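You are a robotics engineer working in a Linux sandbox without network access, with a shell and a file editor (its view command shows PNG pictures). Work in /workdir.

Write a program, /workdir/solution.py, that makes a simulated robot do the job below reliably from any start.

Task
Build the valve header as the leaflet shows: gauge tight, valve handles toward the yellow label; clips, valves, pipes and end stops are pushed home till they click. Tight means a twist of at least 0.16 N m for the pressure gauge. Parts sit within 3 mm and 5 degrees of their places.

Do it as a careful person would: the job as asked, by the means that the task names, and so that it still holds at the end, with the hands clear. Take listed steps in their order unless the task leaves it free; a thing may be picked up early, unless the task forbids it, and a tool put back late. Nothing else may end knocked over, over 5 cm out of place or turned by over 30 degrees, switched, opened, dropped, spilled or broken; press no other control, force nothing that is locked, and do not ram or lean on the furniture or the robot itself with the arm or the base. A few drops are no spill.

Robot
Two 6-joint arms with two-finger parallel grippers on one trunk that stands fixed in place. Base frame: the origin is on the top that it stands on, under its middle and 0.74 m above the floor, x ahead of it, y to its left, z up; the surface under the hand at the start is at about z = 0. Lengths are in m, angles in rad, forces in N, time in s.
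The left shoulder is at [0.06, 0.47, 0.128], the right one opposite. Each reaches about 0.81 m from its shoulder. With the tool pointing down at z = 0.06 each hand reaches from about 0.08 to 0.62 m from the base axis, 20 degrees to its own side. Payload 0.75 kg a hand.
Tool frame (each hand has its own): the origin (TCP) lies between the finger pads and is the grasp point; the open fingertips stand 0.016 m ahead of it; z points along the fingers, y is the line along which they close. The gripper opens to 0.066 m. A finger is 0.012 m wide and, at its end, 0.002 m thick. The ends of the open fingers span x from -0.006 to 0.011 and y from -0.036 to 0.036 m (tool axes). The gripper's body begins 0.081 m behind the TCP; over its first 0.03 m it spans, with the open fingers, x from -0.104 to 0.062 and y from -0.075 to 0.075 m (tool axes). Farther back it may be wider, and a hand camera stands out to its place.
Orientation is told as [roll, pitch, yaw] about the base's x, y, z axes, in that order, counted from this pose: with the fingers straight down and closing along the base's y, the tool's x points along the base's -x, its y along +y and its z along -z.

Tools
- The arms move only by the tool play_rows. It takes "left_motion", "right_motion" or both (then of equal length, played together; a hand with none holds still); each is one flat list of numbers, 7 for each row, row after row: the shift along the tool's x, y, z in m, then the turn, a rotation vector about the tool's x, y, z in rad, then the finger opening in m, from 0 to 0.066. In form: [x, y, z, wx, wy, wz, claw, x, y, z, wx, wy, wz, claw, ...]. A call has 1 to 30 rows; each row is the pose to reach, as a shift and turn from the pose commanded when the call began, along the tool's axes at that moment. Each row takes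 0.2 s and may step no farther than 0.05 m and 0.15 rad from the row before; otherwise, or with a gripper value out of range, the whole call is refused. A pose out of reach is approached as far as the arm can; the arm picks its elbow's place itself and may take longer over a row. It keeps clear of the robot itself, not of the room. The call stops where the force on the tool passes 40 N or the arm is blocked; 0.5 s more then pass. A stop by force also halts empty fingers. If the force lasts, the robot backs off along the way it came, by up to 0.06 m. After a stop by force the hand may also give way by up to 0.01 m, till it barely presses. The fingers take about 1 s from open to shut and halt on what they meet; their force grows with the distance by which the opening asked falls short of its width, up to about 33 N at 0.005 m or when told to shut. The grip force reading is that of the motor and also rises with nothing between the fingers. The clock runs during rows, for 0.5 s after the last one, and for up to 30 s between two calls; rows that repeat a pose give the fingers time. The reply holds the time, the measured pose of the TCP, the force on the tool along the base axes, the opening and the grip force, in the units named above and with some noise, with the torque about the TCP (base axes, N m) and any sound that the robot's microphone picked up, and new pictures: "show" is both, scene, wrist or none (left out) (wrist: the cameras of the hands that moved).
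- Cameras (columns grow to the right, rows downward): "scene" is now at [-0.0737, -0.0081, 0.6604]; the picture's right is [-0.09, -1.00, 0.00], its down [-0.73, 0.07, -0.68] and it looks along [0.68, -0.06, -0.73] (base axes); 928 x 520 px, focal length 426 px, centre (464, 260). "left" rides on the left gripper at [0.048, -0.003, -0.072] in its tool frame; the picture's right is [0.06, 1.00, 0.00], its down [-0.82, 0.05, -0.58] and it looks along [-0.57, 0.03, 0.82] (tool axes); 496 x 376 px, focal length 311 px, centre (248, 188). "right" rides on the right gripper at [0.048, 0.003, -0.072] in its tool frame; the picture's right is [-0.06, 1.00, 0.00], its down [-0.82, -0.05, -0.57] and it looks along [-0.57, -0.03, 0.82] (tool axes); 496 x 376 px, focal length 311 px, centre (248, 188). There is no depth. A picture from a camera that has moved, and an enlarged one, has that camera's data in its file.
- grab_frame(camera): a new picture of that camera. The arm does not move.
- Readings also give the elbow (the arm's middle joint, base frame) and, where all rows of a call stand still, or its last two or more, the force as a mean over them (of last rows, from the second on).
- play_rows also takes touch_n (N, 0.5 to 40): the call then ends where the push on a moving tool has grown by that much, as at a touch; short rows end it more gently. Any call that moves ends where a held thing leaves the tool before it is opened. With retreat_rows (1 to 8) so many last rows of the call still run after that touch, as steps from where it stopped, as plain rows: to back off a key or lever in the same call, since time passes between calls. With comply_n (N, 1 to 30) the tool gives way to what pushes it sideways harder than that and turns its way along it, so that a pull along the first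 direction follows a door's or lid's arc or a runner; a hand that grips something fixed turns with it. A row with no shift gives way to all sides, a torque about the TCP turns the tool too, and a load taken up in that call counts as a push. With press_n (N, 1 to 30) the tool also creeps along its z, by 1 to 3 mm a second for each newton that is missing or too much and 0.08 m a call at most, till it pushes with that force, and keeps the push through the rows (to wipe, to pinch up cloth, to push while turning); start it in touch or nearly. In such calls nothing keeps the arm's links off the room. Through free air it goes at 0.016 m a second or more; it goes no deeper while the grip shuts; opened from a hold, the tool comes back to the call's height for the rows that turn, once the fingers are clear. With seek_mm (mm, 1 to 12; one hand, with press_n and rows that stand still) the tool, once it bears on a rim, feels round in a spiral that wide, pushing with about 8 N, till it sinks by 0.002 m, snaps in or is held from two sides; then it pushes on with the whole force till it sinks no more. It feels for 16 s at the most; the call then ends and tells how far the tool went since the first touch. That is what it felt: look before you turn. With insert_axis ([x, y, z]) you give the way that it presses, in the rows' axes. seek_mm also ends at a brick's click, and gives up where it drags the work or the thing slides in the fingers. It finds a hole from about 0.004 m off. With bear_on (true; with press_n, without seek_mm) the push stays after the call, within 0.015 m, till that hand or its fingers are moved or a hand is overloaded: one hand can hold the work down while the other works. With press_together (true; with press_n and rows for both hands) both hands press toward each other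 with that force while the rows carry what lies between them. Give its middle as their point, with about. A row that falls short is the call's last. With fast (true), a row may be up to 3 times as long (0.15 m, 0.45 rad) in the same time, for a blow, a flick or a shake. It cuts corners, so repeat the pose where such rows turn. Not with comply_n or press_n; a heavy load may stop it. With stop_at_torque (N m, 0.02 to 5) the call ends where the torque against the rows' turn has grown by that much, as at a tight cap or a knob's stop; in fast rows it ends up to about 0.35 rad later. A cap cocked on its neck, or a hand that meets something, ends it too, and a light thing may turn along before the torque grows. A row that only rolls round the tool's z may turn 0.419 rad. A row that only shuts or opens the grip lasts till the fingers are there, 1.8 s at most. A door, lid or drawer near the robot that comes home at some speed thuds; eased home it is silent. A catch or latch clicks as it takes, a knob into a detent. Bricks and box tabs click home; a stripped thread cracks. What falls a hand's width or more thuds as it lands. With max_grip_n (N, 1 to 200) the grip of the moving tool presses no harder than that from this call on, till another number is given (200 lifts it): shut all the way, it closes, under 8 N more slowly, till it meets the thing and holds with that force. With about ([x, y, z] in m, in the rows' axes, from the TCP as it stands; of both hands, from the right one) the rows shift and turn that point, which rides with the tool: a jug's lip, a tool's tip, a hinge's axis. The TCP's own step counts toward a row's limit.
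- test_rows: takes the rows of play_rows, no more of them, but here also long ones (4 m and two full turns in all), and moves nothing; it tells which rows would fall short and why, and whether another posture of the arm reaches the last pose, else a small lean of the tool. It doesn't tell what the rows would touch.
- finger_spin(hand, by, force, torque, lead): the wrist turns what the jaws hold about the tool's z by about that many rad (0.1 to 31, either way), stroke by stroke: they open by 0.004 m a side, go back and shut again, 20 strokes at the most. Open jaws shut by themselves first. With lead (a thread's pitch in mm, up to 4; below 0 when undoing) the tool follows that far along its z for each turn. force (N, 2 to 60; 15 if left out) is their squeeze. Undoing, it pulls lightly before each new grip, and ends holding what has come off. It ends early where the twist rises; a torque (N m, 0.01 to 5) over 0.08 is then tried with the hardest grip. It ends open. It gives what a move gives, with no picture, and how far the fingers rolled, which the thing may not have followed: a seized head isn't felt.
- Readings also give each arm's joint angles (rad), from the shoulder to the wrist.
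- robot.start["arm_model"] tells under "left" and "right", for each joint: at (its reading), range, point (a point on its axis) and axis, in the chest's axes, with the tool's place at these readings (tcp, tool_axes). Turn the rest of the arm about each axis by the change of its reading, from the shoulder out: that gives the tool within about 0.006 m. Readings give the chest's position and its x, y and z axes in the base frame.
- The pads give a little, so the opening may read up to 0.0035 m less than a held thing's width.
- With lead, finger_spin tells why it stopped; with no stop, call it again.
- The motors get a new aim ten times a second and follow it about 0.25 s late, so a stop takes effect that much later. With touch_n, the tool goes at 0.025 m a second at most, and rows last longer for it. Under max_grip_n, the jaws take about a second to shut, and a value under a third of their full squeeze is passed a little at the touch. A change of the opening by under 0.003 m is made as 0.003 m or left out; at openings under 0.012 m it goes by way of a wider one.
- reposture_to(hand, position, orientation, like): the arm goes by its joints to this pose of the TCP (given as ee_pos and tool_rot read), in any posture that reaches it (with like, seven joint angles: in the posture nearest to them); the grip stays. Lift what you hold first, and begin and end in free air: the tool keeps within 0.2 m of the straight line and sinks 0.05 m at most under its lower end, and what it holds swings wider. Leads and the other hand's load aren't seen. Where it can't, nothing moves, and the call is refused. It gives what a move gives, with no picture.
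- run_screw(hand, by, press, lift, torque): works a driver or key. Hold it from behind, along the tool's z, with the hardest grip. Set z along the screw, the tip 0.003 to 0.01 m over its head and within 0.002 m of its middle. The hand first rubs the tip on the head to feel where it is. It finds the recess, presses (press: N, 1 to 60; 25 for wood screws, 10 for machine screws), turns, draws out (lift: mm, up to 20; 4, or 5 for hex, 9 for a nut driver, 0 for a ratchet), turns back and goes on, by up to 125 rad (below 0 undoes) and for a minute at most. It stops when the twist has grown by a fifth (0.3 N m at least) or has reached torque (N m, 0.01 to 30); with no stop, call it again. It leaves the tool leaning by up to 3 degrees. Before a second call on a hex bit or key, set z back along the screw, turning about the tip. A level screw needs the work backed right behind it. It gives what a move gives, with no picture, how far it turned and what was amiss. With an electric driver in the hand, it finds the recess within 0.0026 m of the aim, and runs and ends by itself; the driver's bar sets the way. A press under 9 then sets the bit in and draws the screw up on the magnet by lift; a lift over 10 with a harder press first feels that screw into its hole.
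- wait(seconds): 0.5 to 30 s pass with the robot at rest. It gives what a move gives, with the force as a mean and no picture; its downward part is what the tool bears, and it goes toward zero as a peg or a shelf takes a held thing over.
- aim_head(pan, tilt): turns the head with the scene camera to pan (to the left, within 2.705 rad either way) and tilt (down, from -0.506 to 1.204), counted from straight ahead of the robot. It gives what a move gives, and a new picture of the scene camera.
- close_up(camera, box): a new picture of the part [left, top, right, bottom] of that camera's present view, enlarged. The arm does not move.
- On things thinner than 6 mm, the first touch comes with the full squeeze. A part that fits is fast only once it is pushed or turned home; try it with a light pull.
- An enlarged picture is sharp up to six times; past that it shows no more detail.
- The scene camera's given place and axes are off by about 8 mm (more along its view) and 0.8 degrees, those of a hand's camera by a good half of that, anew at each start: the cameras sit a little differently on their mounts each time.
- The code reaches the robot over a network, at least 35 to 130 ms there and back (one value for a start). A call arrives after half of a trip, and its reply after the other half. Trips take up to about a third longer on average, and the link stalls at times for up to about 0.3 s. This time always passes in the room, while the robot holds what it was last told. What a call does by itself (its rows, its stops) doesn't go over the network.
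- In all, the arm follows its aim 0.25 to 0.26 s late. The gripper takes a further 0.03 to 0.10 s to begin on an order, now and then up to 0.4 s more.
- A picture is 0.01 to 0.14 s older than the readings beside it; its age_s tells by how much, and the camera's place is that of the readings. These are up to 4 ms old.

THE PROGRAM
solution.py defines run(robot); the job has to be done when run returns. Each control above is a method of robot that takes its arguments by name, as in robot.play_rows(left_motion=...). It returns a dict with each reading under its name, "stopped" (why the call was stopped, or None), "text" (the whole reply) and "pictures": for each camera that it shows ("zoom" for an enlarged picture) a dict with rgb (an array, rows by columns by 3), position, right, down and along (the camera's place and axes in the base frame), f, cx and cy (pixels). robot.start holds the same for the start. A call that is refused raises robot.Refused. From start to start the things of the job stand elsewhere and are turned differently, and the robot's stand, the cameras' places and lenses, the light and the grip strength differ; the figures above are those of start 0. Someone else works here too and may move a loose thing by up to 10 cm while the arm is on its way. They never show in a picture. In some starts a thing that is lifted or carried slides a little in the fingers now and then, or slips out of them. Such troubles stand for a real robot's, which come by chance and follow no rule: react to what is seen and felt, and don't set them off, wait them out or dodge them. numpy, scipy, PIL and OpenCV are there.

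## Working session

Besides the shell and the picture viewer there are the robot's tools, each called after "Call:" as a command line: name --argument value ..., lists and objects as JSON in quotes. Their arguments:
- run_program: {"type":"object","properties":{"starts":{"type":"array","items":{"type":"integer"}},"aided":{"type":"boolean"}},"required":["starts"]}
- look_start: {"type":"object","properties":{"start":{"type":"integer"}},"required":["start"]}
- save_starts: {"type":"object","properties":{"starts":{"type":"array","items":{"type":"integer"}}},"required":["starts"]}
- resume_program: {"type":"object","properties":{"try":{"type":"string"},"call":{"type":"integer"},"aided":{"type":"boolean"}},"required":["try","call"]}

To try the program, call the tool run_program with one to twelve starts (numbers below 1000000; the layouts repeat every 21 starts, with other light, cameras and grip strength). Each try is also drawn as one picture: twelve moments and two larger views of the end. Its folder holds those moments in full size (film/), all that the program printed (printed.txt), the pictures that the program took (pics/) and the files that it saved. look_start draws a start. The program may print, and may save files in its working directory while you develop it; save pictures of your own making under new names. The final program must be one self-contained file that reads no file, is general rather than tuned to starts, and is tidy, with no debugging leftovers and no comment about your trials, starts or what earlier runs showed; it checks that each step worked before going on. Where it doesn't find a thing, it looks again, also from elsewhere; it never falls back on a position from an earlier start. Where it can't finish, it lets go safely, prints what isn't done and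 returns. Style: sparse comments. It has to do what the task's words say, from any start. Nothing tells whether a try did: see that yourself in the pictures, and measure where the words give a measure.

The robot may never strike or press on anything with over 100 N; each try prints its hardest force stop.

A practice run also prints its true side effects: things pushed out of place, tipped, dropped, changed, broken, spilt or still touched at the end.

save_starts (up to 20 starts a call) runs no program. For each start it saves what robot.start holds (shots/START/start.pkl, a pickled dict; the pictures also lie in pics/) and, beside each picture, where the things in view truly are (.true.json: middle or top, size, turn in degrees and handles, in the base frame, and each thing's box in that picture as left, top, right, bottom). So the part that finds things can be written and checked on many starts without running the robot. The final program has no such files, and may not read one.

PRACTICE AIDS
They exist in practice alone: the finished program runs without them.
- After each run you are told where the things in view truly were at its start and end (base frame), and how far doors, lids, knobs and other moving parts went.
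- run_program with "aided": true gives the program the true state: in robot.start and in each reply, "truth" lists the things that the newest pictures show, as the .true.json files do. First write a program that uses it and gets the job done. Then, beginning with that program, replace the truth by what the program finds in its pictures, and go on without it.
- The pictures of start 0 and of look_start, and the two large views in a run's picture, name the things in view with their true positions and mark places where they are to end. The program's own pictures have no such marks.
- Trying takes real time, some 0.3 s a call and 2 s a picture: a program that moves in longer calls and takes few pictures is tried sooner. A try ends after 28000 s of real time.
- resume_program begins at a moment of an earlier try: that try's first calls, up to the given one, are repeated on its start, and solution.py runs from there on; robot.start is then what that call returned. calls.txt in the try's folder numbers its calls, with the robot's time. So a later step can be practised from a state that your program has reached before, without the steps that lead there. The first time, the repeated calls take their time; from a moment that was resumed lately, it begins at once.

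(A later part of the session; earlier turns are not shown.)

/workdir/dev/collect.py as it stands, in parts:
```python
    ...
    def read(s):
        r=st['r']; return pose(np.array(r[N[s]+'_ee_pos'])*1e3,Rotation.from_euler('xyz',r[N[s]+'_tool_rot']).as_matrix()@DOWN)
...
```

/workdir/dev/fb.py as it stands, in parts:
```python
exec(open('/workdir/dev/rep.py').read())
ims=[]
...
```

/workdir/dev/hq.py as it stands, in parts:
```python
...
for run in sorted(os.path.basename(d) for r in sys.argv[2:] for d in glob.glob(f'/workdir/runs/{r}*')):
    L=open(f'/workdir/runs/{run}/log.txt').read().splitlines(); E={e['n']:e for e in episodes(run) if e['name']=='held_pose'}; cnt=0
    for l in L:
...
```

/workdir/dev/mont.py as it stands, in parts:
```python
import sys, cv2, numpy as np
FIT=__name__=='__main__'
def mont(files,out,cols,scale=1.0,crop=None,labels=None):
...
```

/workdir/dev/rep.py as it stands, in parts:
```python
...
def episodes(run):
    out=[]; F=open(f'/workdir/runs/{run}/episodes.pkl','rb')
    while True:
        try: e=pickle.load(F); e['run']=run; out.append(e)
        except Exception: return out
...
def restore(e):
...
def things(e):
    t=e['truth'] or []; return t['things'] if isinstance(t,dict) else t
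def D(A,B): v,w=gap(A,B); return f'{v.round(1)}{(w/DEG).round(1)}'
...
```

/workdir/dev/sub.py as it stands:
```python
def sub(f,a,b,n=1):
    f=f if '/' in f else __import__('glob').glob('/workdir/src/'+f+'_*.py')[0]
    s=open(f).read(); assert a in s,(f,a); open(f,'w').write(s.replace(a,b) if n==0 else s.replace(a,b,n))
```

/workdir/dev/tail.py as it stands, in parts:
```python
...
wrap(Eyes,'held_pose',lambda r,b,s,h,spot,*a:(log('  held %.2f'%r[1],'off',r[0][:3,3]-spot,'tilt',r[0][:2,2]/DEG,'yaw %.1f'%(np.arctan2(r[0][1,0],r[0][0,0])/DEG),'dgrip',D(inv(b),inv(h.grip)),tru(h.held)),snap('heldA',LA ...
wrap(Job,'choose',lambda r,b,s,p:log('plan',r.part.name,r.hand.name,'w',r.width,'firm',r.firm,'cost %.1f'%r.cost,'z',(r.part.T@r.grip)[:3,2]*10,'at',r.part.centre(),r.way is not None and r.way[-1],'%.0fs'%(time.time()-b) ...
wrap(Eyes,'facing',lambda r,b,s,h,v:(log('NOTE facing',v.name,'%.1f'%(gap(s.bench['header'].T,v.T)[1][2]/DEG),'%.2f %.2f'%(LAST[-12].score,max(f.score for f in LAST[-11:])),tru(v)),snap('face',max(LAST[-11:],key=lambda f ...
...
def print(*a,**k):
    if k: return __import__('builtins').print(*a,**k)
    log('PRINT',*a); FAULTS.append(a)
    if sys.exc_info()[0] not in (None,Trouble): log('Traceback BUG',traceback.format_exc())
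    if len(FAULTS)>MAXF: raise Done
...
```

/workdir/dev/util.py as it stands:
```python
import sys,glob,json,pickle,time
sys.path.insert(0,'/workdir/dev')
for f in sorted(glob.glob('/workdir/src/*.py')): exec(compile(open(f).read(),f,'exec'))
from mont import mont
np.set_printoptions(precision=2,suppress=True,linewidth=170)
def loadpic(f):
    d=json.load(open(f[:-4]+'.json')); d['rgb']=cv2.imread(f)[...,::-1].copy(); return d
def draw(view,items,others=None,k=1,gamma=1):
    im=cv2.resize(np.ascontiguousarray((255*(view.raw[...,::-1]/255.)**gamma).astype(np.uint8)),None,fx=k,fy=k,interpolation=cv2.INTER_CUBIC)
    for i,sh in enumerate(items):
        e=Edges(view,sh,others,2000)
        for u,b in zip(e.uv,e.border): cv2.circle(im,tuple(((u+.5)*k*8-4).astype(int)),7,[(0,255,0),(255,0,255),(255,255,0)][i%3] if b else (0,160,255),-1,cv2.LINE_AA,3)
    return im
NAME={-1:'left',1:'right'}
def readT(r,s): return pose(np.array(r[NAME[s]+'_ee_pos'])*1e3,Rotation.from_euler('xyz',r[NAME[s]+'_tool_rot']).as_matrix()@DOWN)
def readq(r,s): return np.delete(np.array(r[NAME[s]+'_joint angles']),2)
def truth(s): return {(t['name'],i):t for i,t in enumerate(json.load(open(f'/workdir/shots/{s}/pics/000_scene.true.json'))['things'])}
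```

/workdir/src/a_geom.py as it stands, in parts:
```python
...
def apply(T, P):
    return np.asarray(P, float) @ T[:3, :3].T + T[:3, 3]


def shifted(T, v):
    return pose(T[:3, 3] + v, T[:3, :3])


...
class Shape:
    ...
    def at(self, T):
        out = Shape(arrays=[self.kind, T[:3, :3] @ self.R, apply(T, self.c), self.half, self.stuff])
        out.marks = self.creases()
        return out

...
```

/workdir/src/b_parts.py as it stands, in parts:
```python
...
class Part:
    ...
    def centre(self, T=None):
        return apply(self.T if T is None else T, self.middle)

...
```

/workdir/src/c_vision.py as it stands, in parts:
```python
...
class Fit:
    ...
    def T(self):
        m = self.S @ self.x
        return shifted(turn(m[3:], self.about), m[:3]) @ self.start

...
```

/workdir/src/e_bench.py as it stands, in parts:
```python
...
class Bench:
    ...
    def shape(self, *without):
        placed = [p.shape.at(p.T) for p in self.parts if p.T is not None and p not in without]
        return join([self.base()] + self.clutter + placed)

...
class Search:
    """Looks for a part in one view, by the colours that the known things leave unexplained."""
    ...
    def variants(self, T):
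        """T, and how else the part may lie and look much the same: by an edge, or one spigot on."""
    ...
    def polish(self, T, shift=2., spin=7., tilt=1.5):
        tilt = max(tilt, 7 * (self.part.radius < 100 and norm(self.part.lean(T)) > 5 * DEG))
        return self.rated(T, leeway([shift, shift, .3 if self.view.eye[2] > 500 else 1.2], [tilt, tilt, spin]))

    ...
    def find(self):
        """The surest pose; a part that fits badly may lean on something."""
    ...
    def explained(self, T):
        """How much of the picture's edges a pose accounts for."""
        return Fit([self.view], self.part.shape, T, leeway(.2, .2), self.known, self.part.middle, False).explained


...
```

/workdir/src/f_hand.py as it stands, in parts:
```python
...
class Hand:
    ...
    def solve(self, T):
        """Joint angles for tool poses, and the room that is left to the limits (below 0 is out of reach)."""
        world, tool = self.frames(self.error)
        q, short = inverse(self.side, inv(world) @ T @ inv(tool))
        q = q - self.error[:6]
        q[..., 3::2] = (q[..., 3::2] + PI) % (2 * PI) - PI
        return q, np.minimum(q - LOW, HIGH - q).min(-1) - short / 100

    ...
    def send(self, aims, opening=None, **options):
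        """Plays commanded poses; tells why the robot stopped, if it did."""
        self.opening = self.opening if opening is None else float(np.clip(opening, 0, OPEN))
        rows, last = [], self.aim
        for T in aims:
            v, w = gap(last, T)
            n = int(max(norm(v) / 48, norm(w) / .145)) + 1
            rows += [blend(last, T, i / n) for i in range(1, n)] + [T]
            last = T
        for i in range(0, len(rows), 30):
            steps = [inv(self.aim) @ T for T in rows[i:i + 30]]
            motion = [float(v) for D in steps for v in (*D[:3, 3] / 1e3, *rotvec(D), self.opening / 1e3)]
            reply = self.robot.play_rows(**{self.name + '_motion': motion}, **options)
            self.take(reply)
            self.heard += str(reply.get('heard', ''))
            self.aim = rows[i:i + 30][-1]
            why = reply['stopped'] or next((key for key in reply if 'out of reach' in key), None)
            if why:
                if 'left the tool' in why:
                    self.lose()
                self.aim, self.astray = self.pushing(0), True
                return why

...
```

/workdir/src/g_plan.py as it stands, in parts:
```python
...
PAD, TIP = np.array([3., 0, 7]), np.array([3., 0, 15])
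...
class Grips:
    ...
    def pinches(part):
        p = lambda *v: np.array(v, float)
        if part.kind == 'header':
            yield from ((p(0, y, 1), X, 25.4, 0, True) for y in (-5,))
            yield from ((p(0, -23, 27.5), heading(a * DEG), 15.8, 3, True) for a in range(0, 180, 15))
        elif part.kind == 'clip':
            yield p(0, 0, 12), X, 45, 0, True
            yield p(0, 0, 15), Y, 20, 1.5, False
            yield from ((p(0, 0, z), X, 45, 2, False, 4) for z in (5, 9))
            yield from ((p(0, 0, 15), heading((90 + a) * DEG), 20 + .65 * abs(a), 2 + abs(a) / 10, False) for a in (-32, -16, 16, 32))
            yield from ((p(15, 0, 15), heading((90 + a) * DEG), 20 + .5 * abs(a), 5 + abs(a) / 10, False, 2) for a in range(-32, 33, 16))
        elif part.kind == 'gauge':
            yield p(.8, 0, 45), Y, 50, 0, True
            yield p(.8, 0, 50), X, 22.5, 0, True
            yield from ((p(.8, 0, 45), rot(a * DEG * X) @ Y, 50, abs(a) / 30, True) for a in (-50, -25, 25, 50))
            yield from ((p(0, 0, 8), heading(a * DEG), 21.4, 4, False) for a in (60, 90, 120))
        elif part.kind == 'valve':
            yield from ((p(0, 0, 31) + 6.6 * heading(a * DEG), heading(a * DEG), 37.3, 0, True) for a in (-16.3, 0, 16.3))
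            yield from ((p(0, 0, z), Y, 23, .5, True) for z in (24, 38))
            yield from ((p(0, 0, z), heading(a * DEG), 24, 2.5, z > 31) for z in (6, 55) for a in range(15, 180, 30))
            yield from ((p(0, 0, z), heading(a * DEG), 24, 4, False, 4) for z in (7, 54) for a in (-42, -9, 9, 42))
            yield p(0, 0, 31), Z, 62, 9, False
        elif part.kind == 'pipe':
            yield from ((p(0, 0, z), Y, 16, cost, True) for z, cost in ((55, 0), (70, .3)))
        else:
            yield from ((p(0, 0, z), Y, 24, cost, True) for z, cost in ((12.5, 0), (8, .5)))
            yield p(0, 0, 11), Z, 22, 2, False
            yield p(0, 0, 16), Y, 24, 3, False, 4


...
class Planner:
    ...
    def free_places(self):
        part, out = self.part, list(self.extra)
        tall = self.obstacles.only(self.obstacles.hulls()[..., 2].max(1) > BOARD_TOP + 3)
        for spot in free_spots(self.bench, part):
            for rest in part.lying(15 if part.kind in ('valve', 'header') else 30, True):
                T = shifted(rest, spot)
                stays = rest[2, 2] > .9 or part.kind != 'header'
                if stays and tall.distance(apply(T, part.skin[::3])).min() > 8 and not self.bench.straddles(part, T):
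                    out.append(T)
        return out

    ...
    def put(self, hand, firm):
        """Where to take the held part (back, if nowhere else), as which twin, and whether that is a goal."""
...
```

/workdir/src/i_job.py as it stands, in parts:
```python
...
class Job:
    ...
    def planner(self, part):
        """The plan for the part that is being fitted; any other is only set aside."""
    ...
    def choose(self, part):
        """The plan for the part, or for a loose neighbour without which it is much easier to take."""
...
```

View /workdir/view/a.jpg

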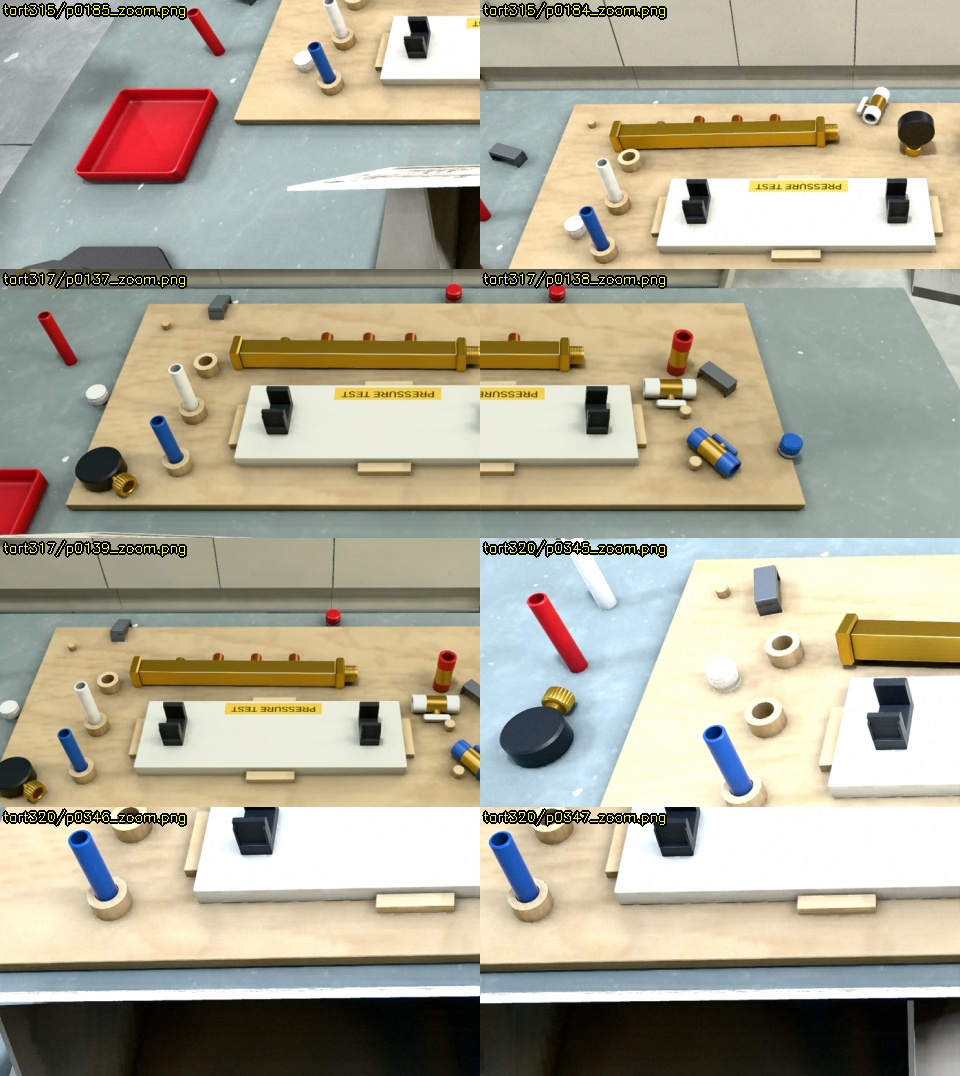

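```bash
cd /workdir; cp -r src /tmp/src_bak; mkdir -p dev/bak; cp -r src dev/bak/src_0955; cat > /tmp/e.py <<'E'
exec(open('dev/sub.py').read())
sub('g',"""            yield from ((p(0, y, 1), X, 25.4, 0, True) for y in (-5,))
""","""            yield p(0, -5, 1), X, 25.4, 0, True
            yield from ((p(0, y, 0), Z, 25.4, 2 + y / 4, False) for y in (0, 4))
""")
sub('g',"stays = rest[2, 2] > .9 or part.kind != 'header'","stays = part.kind != 'header' or rest[2, 2] > .9 or part.T[2, 2] < .7")
E
python3 /tmp/e.py
cat > dev/t.py <<'E'
exec(open('/workdir/dev/rep.py').read())
def chain(job,part,depth=6):
    job.current=part
    for _ in range(depth):
        t=time.time()
        try: plan=job.choose(part)
        except Trouble as w: print('   ',w); return
        h=plan.hand; tool=plan.part.T@plan.grip
        print('  plan',plan.part.name,h.name,'w',plan.width,'firm',plan.firm,'cost %.1f'%plan.cost,'pad',apply(plan.grip,PAD).round(1),'z',tool[:3,2],'y',tool[:3,1],plan.way is not None and plan.way[-1],'%.0fs'%(time.time()-t))
        if plan.way is not None: part.T=shifted(part.T,plan.way[-1]); continue
        h.held,h.grip,h.width,h.q=plan.part,plan.grip,plan.width,h.solve(tool)[0]
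        plan.part.used=plan.part.used+[(h.side,plan.grip)]
        t=time.time(); T,twin,final=job.planner(plan.part).put(h,plan.firm)
        print('   put',final,T[:3,3].round(),'spigots',T[:3,2],'long',T[:3,1],'z',(T@twin@plan.grip)[:3,2],'%.0fs'%(time.time()-t))
        plan.part.T=T; h.held=None
        if final and plan.part is part: return
if __name__=='__main__':
  for run in sys.argv[1:]:
    E=episodes(run); 
    n=[int(l.split(']')[0][1:]) for l in open(f'/workdir/runs/{run}/log.txt') if 'DROP' in l or 'left the tool' in l][-1]
    e=[e for e in E if e['n']>n and e['name']=='locate'][0]
    job,a,k=restore(e); p=job.bench['header']; print(run,e['n'],p.centre(),p.T[:3,2],p.T[:3,1],[h.strength for h in job.hands])
    for q in job.bench.parts: q.failed=[]
    chain(job,p)
E
python3 dev/t.py 071_start315 071_start317 071_start320
```

```text
071_start315 70 [559.49 154.1   31.45] [1.   0.02 0.  ] [-0.02  1.   -0.01] [558.0, 558.0]
  plan header left w 25.4 firm False cost 17.5 pad [0. 4. 0.] z [ 0.01 -0.2  -0.98] y [1.   0.02 0.  ] [ 0. 24.  0.] 2s
  plan header left w 25.4 firm False cost 16.2 pad [0. 0. 0.] z [ 0.01 -0.39 -0.92] y [-1.   -0.02 -0.  ] False 2s
   put False [537. 459.  16.] spigots [-0.26  0.97  0.  ] long [-0.97 -0.26  0.  ] z [ 0.37  0.1  -0.92] 1s
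  plan header left w 15.8 firm True cost 3.9 pad [  0.  -23.   27.5] z [ 0.14 -0.54 -0.83] y [-0.97 -0.26 -0.  ] False 1s
   put True [423.  41.  57.] spigots [0. 0. 1.] long [-0.  1.  0.] z [ 0.83  0.   -0.56] 0s
071_start317 99 [525.08 100.24  31.4 ] [ 1.   -0.02  0.  ] [ 0.02  1.   -0.01] [558.0, 558.0]
  plan header left w 25.4 firm False cost 23.3 pad [0. 4. 0.] z [-0.01 -0.39 -0.92] y [ 1.   -0.02  0.  ] [-16.   8.   0.] 23s
  plan header left w 25.4 firm False cost 21.3 pad [0. 4. 0.] z [-0.01 -0.39 -0.92] y [ 1.   -0.02  0.  ] False 22s
   put False [537. 479.  16.] spigots [-0.26  0.97  0.  ] long [-0.97 -0.26  0.  ] z [ 0.37  0.1  -0.92] 1s
  plan header left w 15.8 firm True cost 5.2 pad [  0.  -23.   27.5] z [ 0.35 -0.48 -0.8 ] y [-0.93 -0.25 -0.26] False 1s
   put True [419.  51.  57.] spigots [0. 0. 1.] long [0. 1. 0.] z [ 0.8  -0.22 -0.56] 0s
071_start320 213 [507.77  85.37  34.62] [ 0.97 -0.07 -0.24] [ 0.07  1.   -0.01] [558.0, 558.0]
  plan red valve right w 24.0 firm True cost 4.5 pad [ 0.  0. 55.] z [ 0.1   0.25 -0.96] y [ 0.81 -0.59 -0.07] False 11s
   put True [ 537. -334.   13.] spigots [-0.59 -0.81 -0.01] long [ 0.26 -0.2   0.95] z [ 0.1   0.25 -0.96] 0s
  plan red pipe left w 16 firm True cost 0.0 pad [ 0. -0. 30.] z [ 0. -0. -1.] y [-0.86 -0.51  0.  ] False 13s
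   put True [520. 480.   0.] spigots [0. 0. 1.] long [-0.01  1.    0.  ] z [ 0. -0. -1.] 4s
  plan first clip right w 45.0 firm True cost 0.0 pad [ 0.  0. 12.] z [-0.01  0.   -1.  ] y [ 0.94  0.35 -0.01] False 12s
   put True [ 440. -240.   14.] spigots [ 0.01 -0.    1.  ] long [-0.35  0.94  0.  ] z [-0.01  0.   -1.  ] 2s
  plan gauge left w 50.0 firm True cost 3.7 pad [ 0.8  0.  45. ] z [ 0.23 -0.3  -0.92] y [-0.81 -0.59 -0.01] False 12s
   put True [478. 477.  13.] spigots [-1.    0.07 -0.  ] long [-0.07 -1.   -0.01] z [ 0.23 -0.3  -0.92] 0s
  plan white pipe left w 16 firm True cost 0.0 pad [ 0.  0. 55.] z [-0.1 -0.  -1. ] y [-0.01  1.    0.  ] False 11s
   put True [600. 480.   0.] spigots [0. 0. 1.] long [-0.01  1.    0.  ] z [ 0.09 -0.05 -1.  ] 4s
    the header cannot be taken as it lies
```

```bash
cd /workdir; for s in 314 316 318 319 321; do echo == $s; grep -E 'PRINT|plan |DROP|inspect header| put|left the tool' runs/071_start$s/log.txt | cut -c1-170 | tail -32; done; grep -E 'spot header' runs/071_start314/log.txt | tail
```

```text
== 314
[80] PRINT header: let go for practice
[84]   inspect header 1 None (array([520.2, 299.7,  34.3]), array([-7. , -7.1, -0.2]))
[93] plan header left w 15.8 firm True cost 21.7 z [ 2.6  7.5 -6.1] at [520.2 299.7  34.3] False 37s
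[96] PRINT header: the header does not lie as thought
[106] plan header left w 15.8 firm True cost 17.2 z [-1.5 -7.1 -6.9] at [526.4 309.3  30.3] False 1s
[109] PRINT header: the header is not to be seen
[113]   inspect header 2 None (array([521.2, 300. ,  33.3]), array([-7. , -7.2, -0.1]))
[120] plan header left w 15.8 firm True cost 24.4 z [ 2.5  7.5 -6.1] at [521.2 300.   33.3] False 38s
[123] PRINT header: the header does not lie as thought
[127]   inspect header 2 None (array([521.2, 300. ,  33.4]), array([-7. , -7.2, -0.1]))
[134] plan header left w 15.8 firm True cost 27.0 z [ 2.5  7.5 -6.1] at [521.2 300.   33.4] False 33s
[137] PRINT header: the header does not lie as thought
[141]   inspect header 2 None (array([521. , 299.9,  33.5]), array([-7. , -7.2, -0.1]))
[148] plan header left w 15.8 firm True cost 29.4 z [ 2.5  7.5 -6.1] at [521.  299.9  33.5] False 32s
[151] PRINT header: the header does not lie as thought
[155]   inspect header 2 None (array([521.4, 300. ,  33.2]), array([-7. , -7.2, -0.1]))
[162] plan white stop left w 24 firm True cost 0.0 z [ -0.   0. -10.] at [400.9 464.5  10.5] False 29s
[172]  put True [480.  479.9  -0.4] z [  0.1  -0.1 -10. ] 0s
[180] plan header left w 15.8 firm True cost 35.8 z [ 3.8  6.3 -6.8] at [521.4 300.   33.2] False 15s
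[183] PRINT header: the header does not lie as thought
[187]   inspect header 2 None (array([521.2, 300. ,  33.3]), array([-7. , -7.2, -0.1]))
[194] plan header left w 15.8 firm True cost 38.3 z [ 3.8  6.3 -6.8] at [521.2 300.   33.3] False 15s
[197] PRINT header: the header does not lie as thought
[201]   inspect header 2 None (array([521.1, 300. ,  33.4]), array([-7. , -7.2, -0.1]))
[208] plan header left w 15.8 firm True cost 40.8 z [ 3.8  6.3 -6.8] at [521.1 300.   33.4] False 14s
[211] PRINT header: the header does not lie as thought
[216]   inspect header 2 None (array([520.2, 299.8,  34.3]), array([-7. , -7.1, -0.2]))
[223] plan header left w 15.8 firm True cost 44.2 z [ 3.9  6.3 -6.7] at [520.2 299.8  34.3] False 15s
[226] PRINT header: the header does not lie as thought
[230]   inspect header 2 None (array([521.3, 300. ,  33.4]), array([-7. , -7.2, -0.1]))
[237] plan header left w 15.8 firm True cost 45.7 z [ 3.8  6.3 -6.8] at [521.3 300.   33.4] False 14s
[240] PRINT header: the header does not lie as thought
== 316
[89]  put True [428.2 -45.7  57.5] z [-3.5  6.1 -7.1] 0s
[90] NOTE DROP at [ 504.8 -141.2  165.6]
[91] PRINT header: let go for practice
[95]   inspect header 1 None False
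[97]   inspect header 0 None False
[100]   inspect header 1 right (array([ 515. , -142.8,   53.1]), array([ 0.2,  0.1, 10. ]))
[100] plan header right w 25.4 firm True cost 0.6 z [ 3.6  0.3 -9.3] at [ 515.  -142.8   53.1] False 4s
[110] PRINT header: the grip on the header missed
[117]   inspect header 2 None (array([ 512.3, -136.1,   39.7]), array([ 0.9, -0. , 10. ]))
[117] plan header right w 25.4 firm True cost 1.1 z [ 3.  -0.1 -9.5] at [ 512.3 -136.1   39.7] False 4s
[127]  put True [428.2 -45.7  57.5] z [ 0.1  3.6 -9.3] 0s
[128] NOTE DROP at [459.3 -80.1 103.2]
[129] PRINT header: let go for practice
[133]   inspect header 2 None (array([439.1, -66.6,  43.4]), array([-8.1,  5.8, -0. ]))
[133] plan header right w 15.8 firm True cost 19.8 z [ 3.1 -2.3 -9.2] at [439.1 -66.6  43.4] False 3s
[143]  put False [ 317.1 -439.2   16. ] z [-1.1 -5.1 -8.5] 1s
[152] plan header right w 25.4 firm True cost 0.6 z [-3.7  0.9 -9.2] at [ 319.3 -440.7   14.9] False 2s
[162]  put True [428.2 -45.7  57.5] z [ 0.   3.8 -9.2] 0s
[163] NOTE DROP at [ 413.2 -304.8  165.7]
[164] PRINT header: let go for practice
[168]   inspect header 1 None (array([ 423. , -293.3,   39.2]), array([-0.1,  1.3,  9.9]))
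[170] plan header right w 25.4 firm True cost 2.6 z [-2.9  1.1 -9.5] at [ 423.  -293.3   39.2] False 2s
[180]  put True [428.2 -45.7  57.5] z [ 0.   3.8 -9.2] 0s
[181] NOTE DROP at [ 433.  -160.3  204.2]
[182] PRINT header: let go for practice
[186]   inspect header 1 None (array([ 387.5, -167.3,   43.3]), array([-9.6, -2.8, -0. ]))
[186] plan blue valve right w 37.3 firm True cost 0.0 z [-1.5 -0.5 -9.9] at [ 314.4 -267.7   21.7] False 35s
[196]  put True [ 348.7 -435.9   32.3] z [-1.7 -0.6 -9.8] 0s
[204] plan header right w 15.8 firm True cost 18.3 z [ 2.4  5.6 -7.9] at [ 387.5 -167.3   43.3] False 2s
[216]  put False [ 542.9 -459.2   16. ] z [ 2.4  8.9 -3.8] 1s
[225] plan header right w 15.8 firm True cost 3.3 z [ 2.  -3.3 -9.2] at [ 541.  -459.7   15.6] False 1s
[235]  put True [428.2 -45.7  57.5] z [ 3.7  1.  -9.2] 0s
== 318
[143] PRINT header: the fingers do not get round the header
[148] plan header right w 15.8 firm True cost 8.7 z [-2.4  6.9 -6.9] at [ 478.9 -146.1   56. ] False 2s
[151] PRINT header: the header does not lie as thought
[156]   inspect header 2 None False
[158]   inspect header 0 None False
[162]   inspect header 1 right False
[165]   inspect header 1 right False
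[170]   inspect header 0 left False
[172]   inspect header 0 left False
[174]   inspect header 0 left False
[176]   inspect header 0 left False
[181]   inspect header 1 right False
[184]   inspect header 1 right False
[186]   inspect header 0 right False
[188]   inspect header 0 right False
[188] PRINT header: the header is not to be found
[193]   inspect header 2 None (array([ 520.3, -139.9,   42.5]), array([ 7.9, -6.2,  0. ]))
[193] plan header right w 15.8 firm True cost 27.8 z [-0.1  6.  -8. ] at [ 520.3 -139.9   42.5] False 21s
[196] PRINT header: the header is not to be seen
[201]   inspect header 2 None False
[203]   inspect header 0 None False
[206]   inspect header 1 right False
[209]   inspect header 1 right (array([ 481.2, -148.6,   54.2]), array([ 0.1, -0. , 10. ]))
[209] plan header right w 25.4 firm True cost 9.5 z [ 1.4  1.2 -9.8] at [ 481.2 -148.6   54.2] False 1s
[215] PRINT header: the header is not to be seen
[219]   inspect header 2 None (array([ 545.1, -170.6,   33.5]), array([ 8. , -6. ,  0.1]))
[220] plan header right w 15.8 firm True cost 16.3 z [-1.9  6.5 -7.4] at [ 545.1 -170.6   33.5] False 1s
[231]  put False [ 542.9 -459.2   16. ] z [ 5.5 -4.4 -7.1] 0s
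[240] plan header right w 25.4 firm True cost 1.1 z [ 3.8  1.  -9.2] at [ 542.2 -459.3   15.8] False 1s
[250]  put True [431.4 -41.8  57.5] z [-0.   3.8 -9.3] 0s
[251] NOTE DROP at [ 480.3 -111.1  105.1]
[252] PRINT header: let go for practice
== 319
[34] plan header right w 15.8 firm False cost 11.4 z [ 4.9  5.  -7.1] at [578.2  47.8  30.4] [ -24. -200.    0.] 3s
[49]   inspect header 2 None (array([ 554. , -145.4,   30.3]), array([ 0., -0., 10.]))
[49] plan header right w 15.8 firm True cost 5.0 z [ 1.6  6.9 -7.1] at [ 554.  -145.4   30.3] False 1s
[58] PRINT header: the grip on the header missed
[63] plan header right w 15.8 firm True cost 7.5 z [ 1.7  6.9 -7. ] at [ 553.4 -146.1   30.9] False 2s
[73]  put True [429.3  49.4  57.5] z [ 1.8  6.9 -7.1] 0s
[74] NOTE DROP at [448.1  25.2 106.1]
[75] PRINT header: let go for practice
[79]   inspect header 2 None (array([446.8,  24.1,  84.7]), array([ 0.2, -0.1, 10. ]))
[79] plan header left w 25.4 firm True cost 3.5 z [-0.1 -5.5 -8.4] at [446.8  24.1  84.7] False 0s
[89]  put True [429.3  49.4  57.5] z [ 0.1 -5.6 -8.3] 0s
[90] NOTE DROP at [433.6  41.6  96.6]
[91] PRINT header: let go for practice
[95]   inspect header 2 None (array([428.6,  39.9,  74.8]), array([-7. , -0.2,  7.2]))
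[95] plan header left w 15.8 firm True cost 5.5 z [ 7.2 -3.5 -6. ] at [428.6  39.9  74.8] False 0s
[106]  put True [429.3  49.4  57.5] z [ 1.  -3.7 -9.2] 0s
[108] NOTE DROP at [462.9  44.3 215.1]
[109] PRINT header: let go for practice
[113]   inspect header 2 None (array([424.9,  42. ,  44.9]), array([ 0.3, -0.1, 10. ]))
[115] plan header left w 15.8 firm True cost 13.4 z [-5.1 -5.1 -7. ] at [424.9  42.   44.9] False 3s
[125]  put False [580.8 102.9  30. ] z [ 6.8 -1.8 -7.1] 1s
[135] plan header left w 15.8 firm True cost 9.9 z [ 6.2 -3.5 -7. ] at [582.5  99.5  31.4] False 3s
[145]  put True [429.3  49.4  57.5] z [ 6.8 -1.8 -7.1] 0s
[146] NOTE DROP at [487.4  77.5 241.8]
[147] PRINT header: let go for practice
[151]   inspect header 2 None (array([521.5,  86.2,  32. ]), array([ 0. , -0.1, 10. ]))
[157] plan header left w 15.8 firm True cost 5.2 z [ 6.9 -1.5 -7.1] at [521.5  86.2  32. ] False 2s
[167] PRINT header: the grip on the header missed
[176] plan header left w 25.4 firm False cost 4.1 z [ 0.2 -3.7 -9.3] at [516.8  82.8  32.6] [ 0. 24.  0.] 2s
[191]   inspect header 3 None (array([515.6, 102.5,  35. ]), array([-0.1, -0.3, 10. ]))
[195] plan header left w 25.4 firm True cost 4.3 z [ 0.3 -3.5 -9.4] at [515.6 102.5  35. ] False 3s
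[206]  put True [429.3  49.4  57.5] z [-0.1 -4.  -9.1] 0s
== 321
[7]   inspect header 2 None (array([603.6, -23.3,  30.9]), array([ 0.1, -0. , 10. ]))
[30] plan header right w 15.8 firm False cost 18.7 z [ 2.9  6.4 -7.1] at [603.6 -23.3  30.9] [ -48. -144.    0.] 3s
[45]   inspect header 2 None (array([ 554.6, -157.2,   30.9]), array([ 0., -0., 10.]))
[45] plan header right w 15.8 firm True cost 13.9 z [ 7.  -1.1 -7.1] at [ 554.6 -157.2   30.9] False 2s
[57]  put False [ 522.9 -459.2   16. ] z [ 1.8  6.8 -7.1] 1s
[67] plan header right w 25.4 firm True cost 1.3 z [ 3.8  1.1 -9.2] at [ 521.1 -460.2   18. ] False 1s
[77]  put True [417.4 -47.8  57.5] z [-0.   3.8 -9.2] 0s
[78] NOTE DROP at [ 512.2 -220.4   98.6]
[79] PRINT header: let go for practice
[83]   inspect header 1 None (array([ 518.7, -222.8,   35.9]), array([ 0.2,  0.3, 10. ]))
[92] plan header right w 25.4 firm True cost 1.6 z [ 1.8  3.  -9.4] at [ 518.7 -222.8   35.9] False 3s
[102]  put True [417.4 -47.8  57.5] z [-0.1  3.8 -9.2] 0s
[103] NOTE DROP at [ 481.1 -142.9  106.3]
[104] PRINT header: let go for practice
[108]   inspect header 1 None (array([ 515.4, -154.3,   30.4]), array([ 0.1, -0. , 10. ]))
[111] plan header right w 25.4 firm True cost 2.8 z [ 0.6  3.8 -9.2] at [ 515.4 -154.3   30.4] False 3s
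[121]  put True [417.4 -47.8  57.5] z [-0.   3.8 -9.2] 0s
[122] NOTE DROP at [422.2 -56.5 108. ]
[123] PRINT header: let go for practice
[127]   inspect header 2 None (array([417.7, -57. ,  72.5]), array([-6.9, -0.1,  7.2]))
[127] plan header right w 15.8 firm True cost 5.0 z [ 7.1  3.8 -5.9] at [417.7 -57.   72.5] False 0s
[131] PRINT header: the header does not lie as thought
[137]   inspect header 3 None (array([417.8, -57. ,  72.3]), array([-6.9, -0.1,  7.2]))
[137] plan header right w 15.8 firm True cost 6.0 z [ 2.3  6.2 -7.5] at [417.8 -57.   72.3] False 0s
[147]  put True [417.4 -47.8  57.5] z [-3.3  6.  -7.3] 0s
[148] NOTE DROP at [418.9 -50.8  99.1]
[149] PRINT header: let go for practice
[154]   inspect header 2 None (array([414.3, -50.1,  71.9]), array([-6.5, -0.2,  7.6]))
[154] plan header right w 15.8 firm True cost 5.2 z [ 6.7  3.9 -6.3] at [414.3 -50.1  71.9] False 0s
[165]  put True [417.4 -47.8  57.5] z [ 0.9  3.7 -9.2] 0s
[96]   spot header [ 6.3  9.7 -4. ][ 121.5 -128.6    4.3]
[109]   spot header False
[123]   spot header [-43.3  49.7  -1.6][ -0.3   3.5 178.6]
[137]   spot header [-11.9  23.2   0.6][ 111.3 -118.7    2.9]
[151]   spot header [-0.9 32.  -5.6][  -3.1   -4.3 -176.5]
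[183]   spot header [ 8.5 -1.4  0.5][ -18.8  -20.4 -173.4]
[197]   spot header [-41.6  50.6  -3.8][  -0.2   -2.3 -178.9]
[211]   spot header [-79.6 140.  -17.2][ -1.3   2.5 179.1]
[226]   spot header [ 8.7 -0.1 -0.8][ -18.   -20.2 -173. ]
[240]   spot header [14.5 -6.5 -0.1][ -19.2  -20.9 -173.3]
```

```bash
cd /workdir; r=runs/071_start314; python3 dev/mont.py view/a.jpg 3 0.8 $r/o0096_spot.jpg $r/o0123_spot.jpg $r/o0137_spot.jpg $r/o0183_spot.jpg $r/o0211_spot.jpg $r/p0113_zoom.png
cat > dev/t2.py <<'E'
exec(open('/workdir/dev/rep.py').read())
run='071_start314'
ims=[]
for e in episodes(run):
    if e['name']=='spot' and e['n']>90:
        job,a,k=restore(e); view,part,hidden,T,enough=a
        if part.kind!='header': continue
        s=Search(view,job.bench,part,hidden,part.centre(T))
        out=[]
        for A in s.variants(T):
            sc,B=s.polish(A,3); out.append('%.2f/%.0f %s'%(sc,s.explained(B),D(T,B)))
        sc,B=s.find()
        print(e['n'],out,'find %.2f/%.0f'%(sc,s.explained(B)),D(T,B), [ (np.round(np.array(t['centre'])*1e3),t['yaw'],t['tilt']) for t in things(e) if t['name'].endswith('header') ])
        ims.append(draw(view,[part.shape.at(T)],hidden))
cv2.imwrite('view/b.jpg',np.vstack([np.hstack(ims[:3]),np.hstack(ims[3:6])]))
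E
python3 dev/t2.py
```

```text
96 ['0.30/2 [-1.7  6.3  1.7][-1.6 -0.1 -2.2]', '0.31/0 [ 36.4 -33.3   3. ][ 0.2  1.1 -2.5]', '0.32/4 [-41.6  43.3  -0.2][-2.3 -1.4 -1.9]'] find 0.61/12 [-36.3  49.8  -3.9][ 126.8 -125.2    2.7] [(array([529., 274.,  45.]), 137.0, 90)]Traceback (most recent call last):
  File "/workdir/dev/t2.py", line 13, in <module>
    print(e['n'],out,'find %.2f/%.0f'%(sc,s.explained(B)),D(T,B), [ (np.round(np.array(t['centre'])*1e3),t['yaw'],t['tilt']) for t in things(e) if t['name'].endswith('header') ])
                                          ~~~~~~~~~~~^^^
  File "/workdir/src/e_bench.py", line 210, in explained
    return Fit([self.view], self.part.shape, T, leeway(.2, .2), self.known, self.part.middle, False).explained
           ~~~^^^^^^^^^^^^^^^^^^^^^^^^^^^^^^^^^^^^^^^^^^^^^^^^^^^^^^^^^^^^^^^^^^^^^^^^^^^^^^^^^^^^^^
  File "/workdir/src/c_vision.py", line 228, in __init__
    self.start, self.about = T, apply(T, about)
                                ~~~~~^^^^^^^^^^
  File "/workdir/src/a_geom.py", line 60, in apply
    return np.asarray(P, float) @ T[:3, :3].T + T[:3, 3]
                                  ~^^^^^^^^
TypeError: 'NoneType' object is not subscriptable
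```

View /workdir/view/a.jpg

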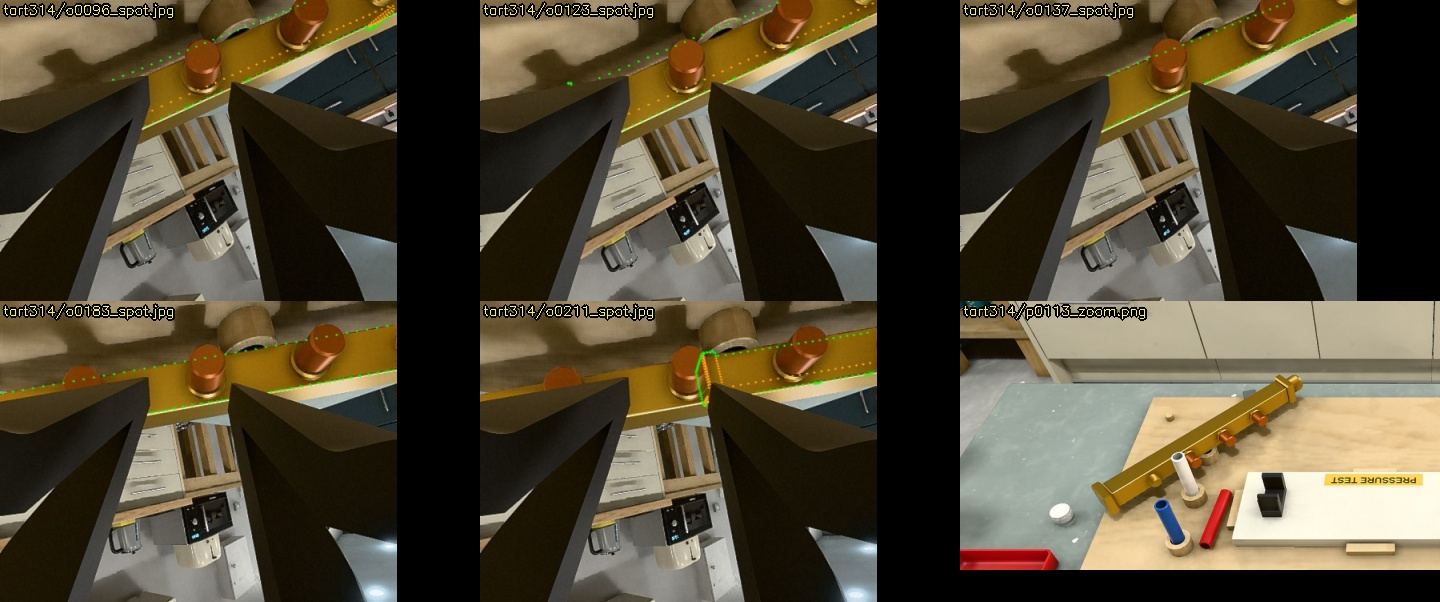

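View /workdir/view/b.jpg

```text
The path /workdir/view/b.jpg does not exist. Please provide a valid path.
```

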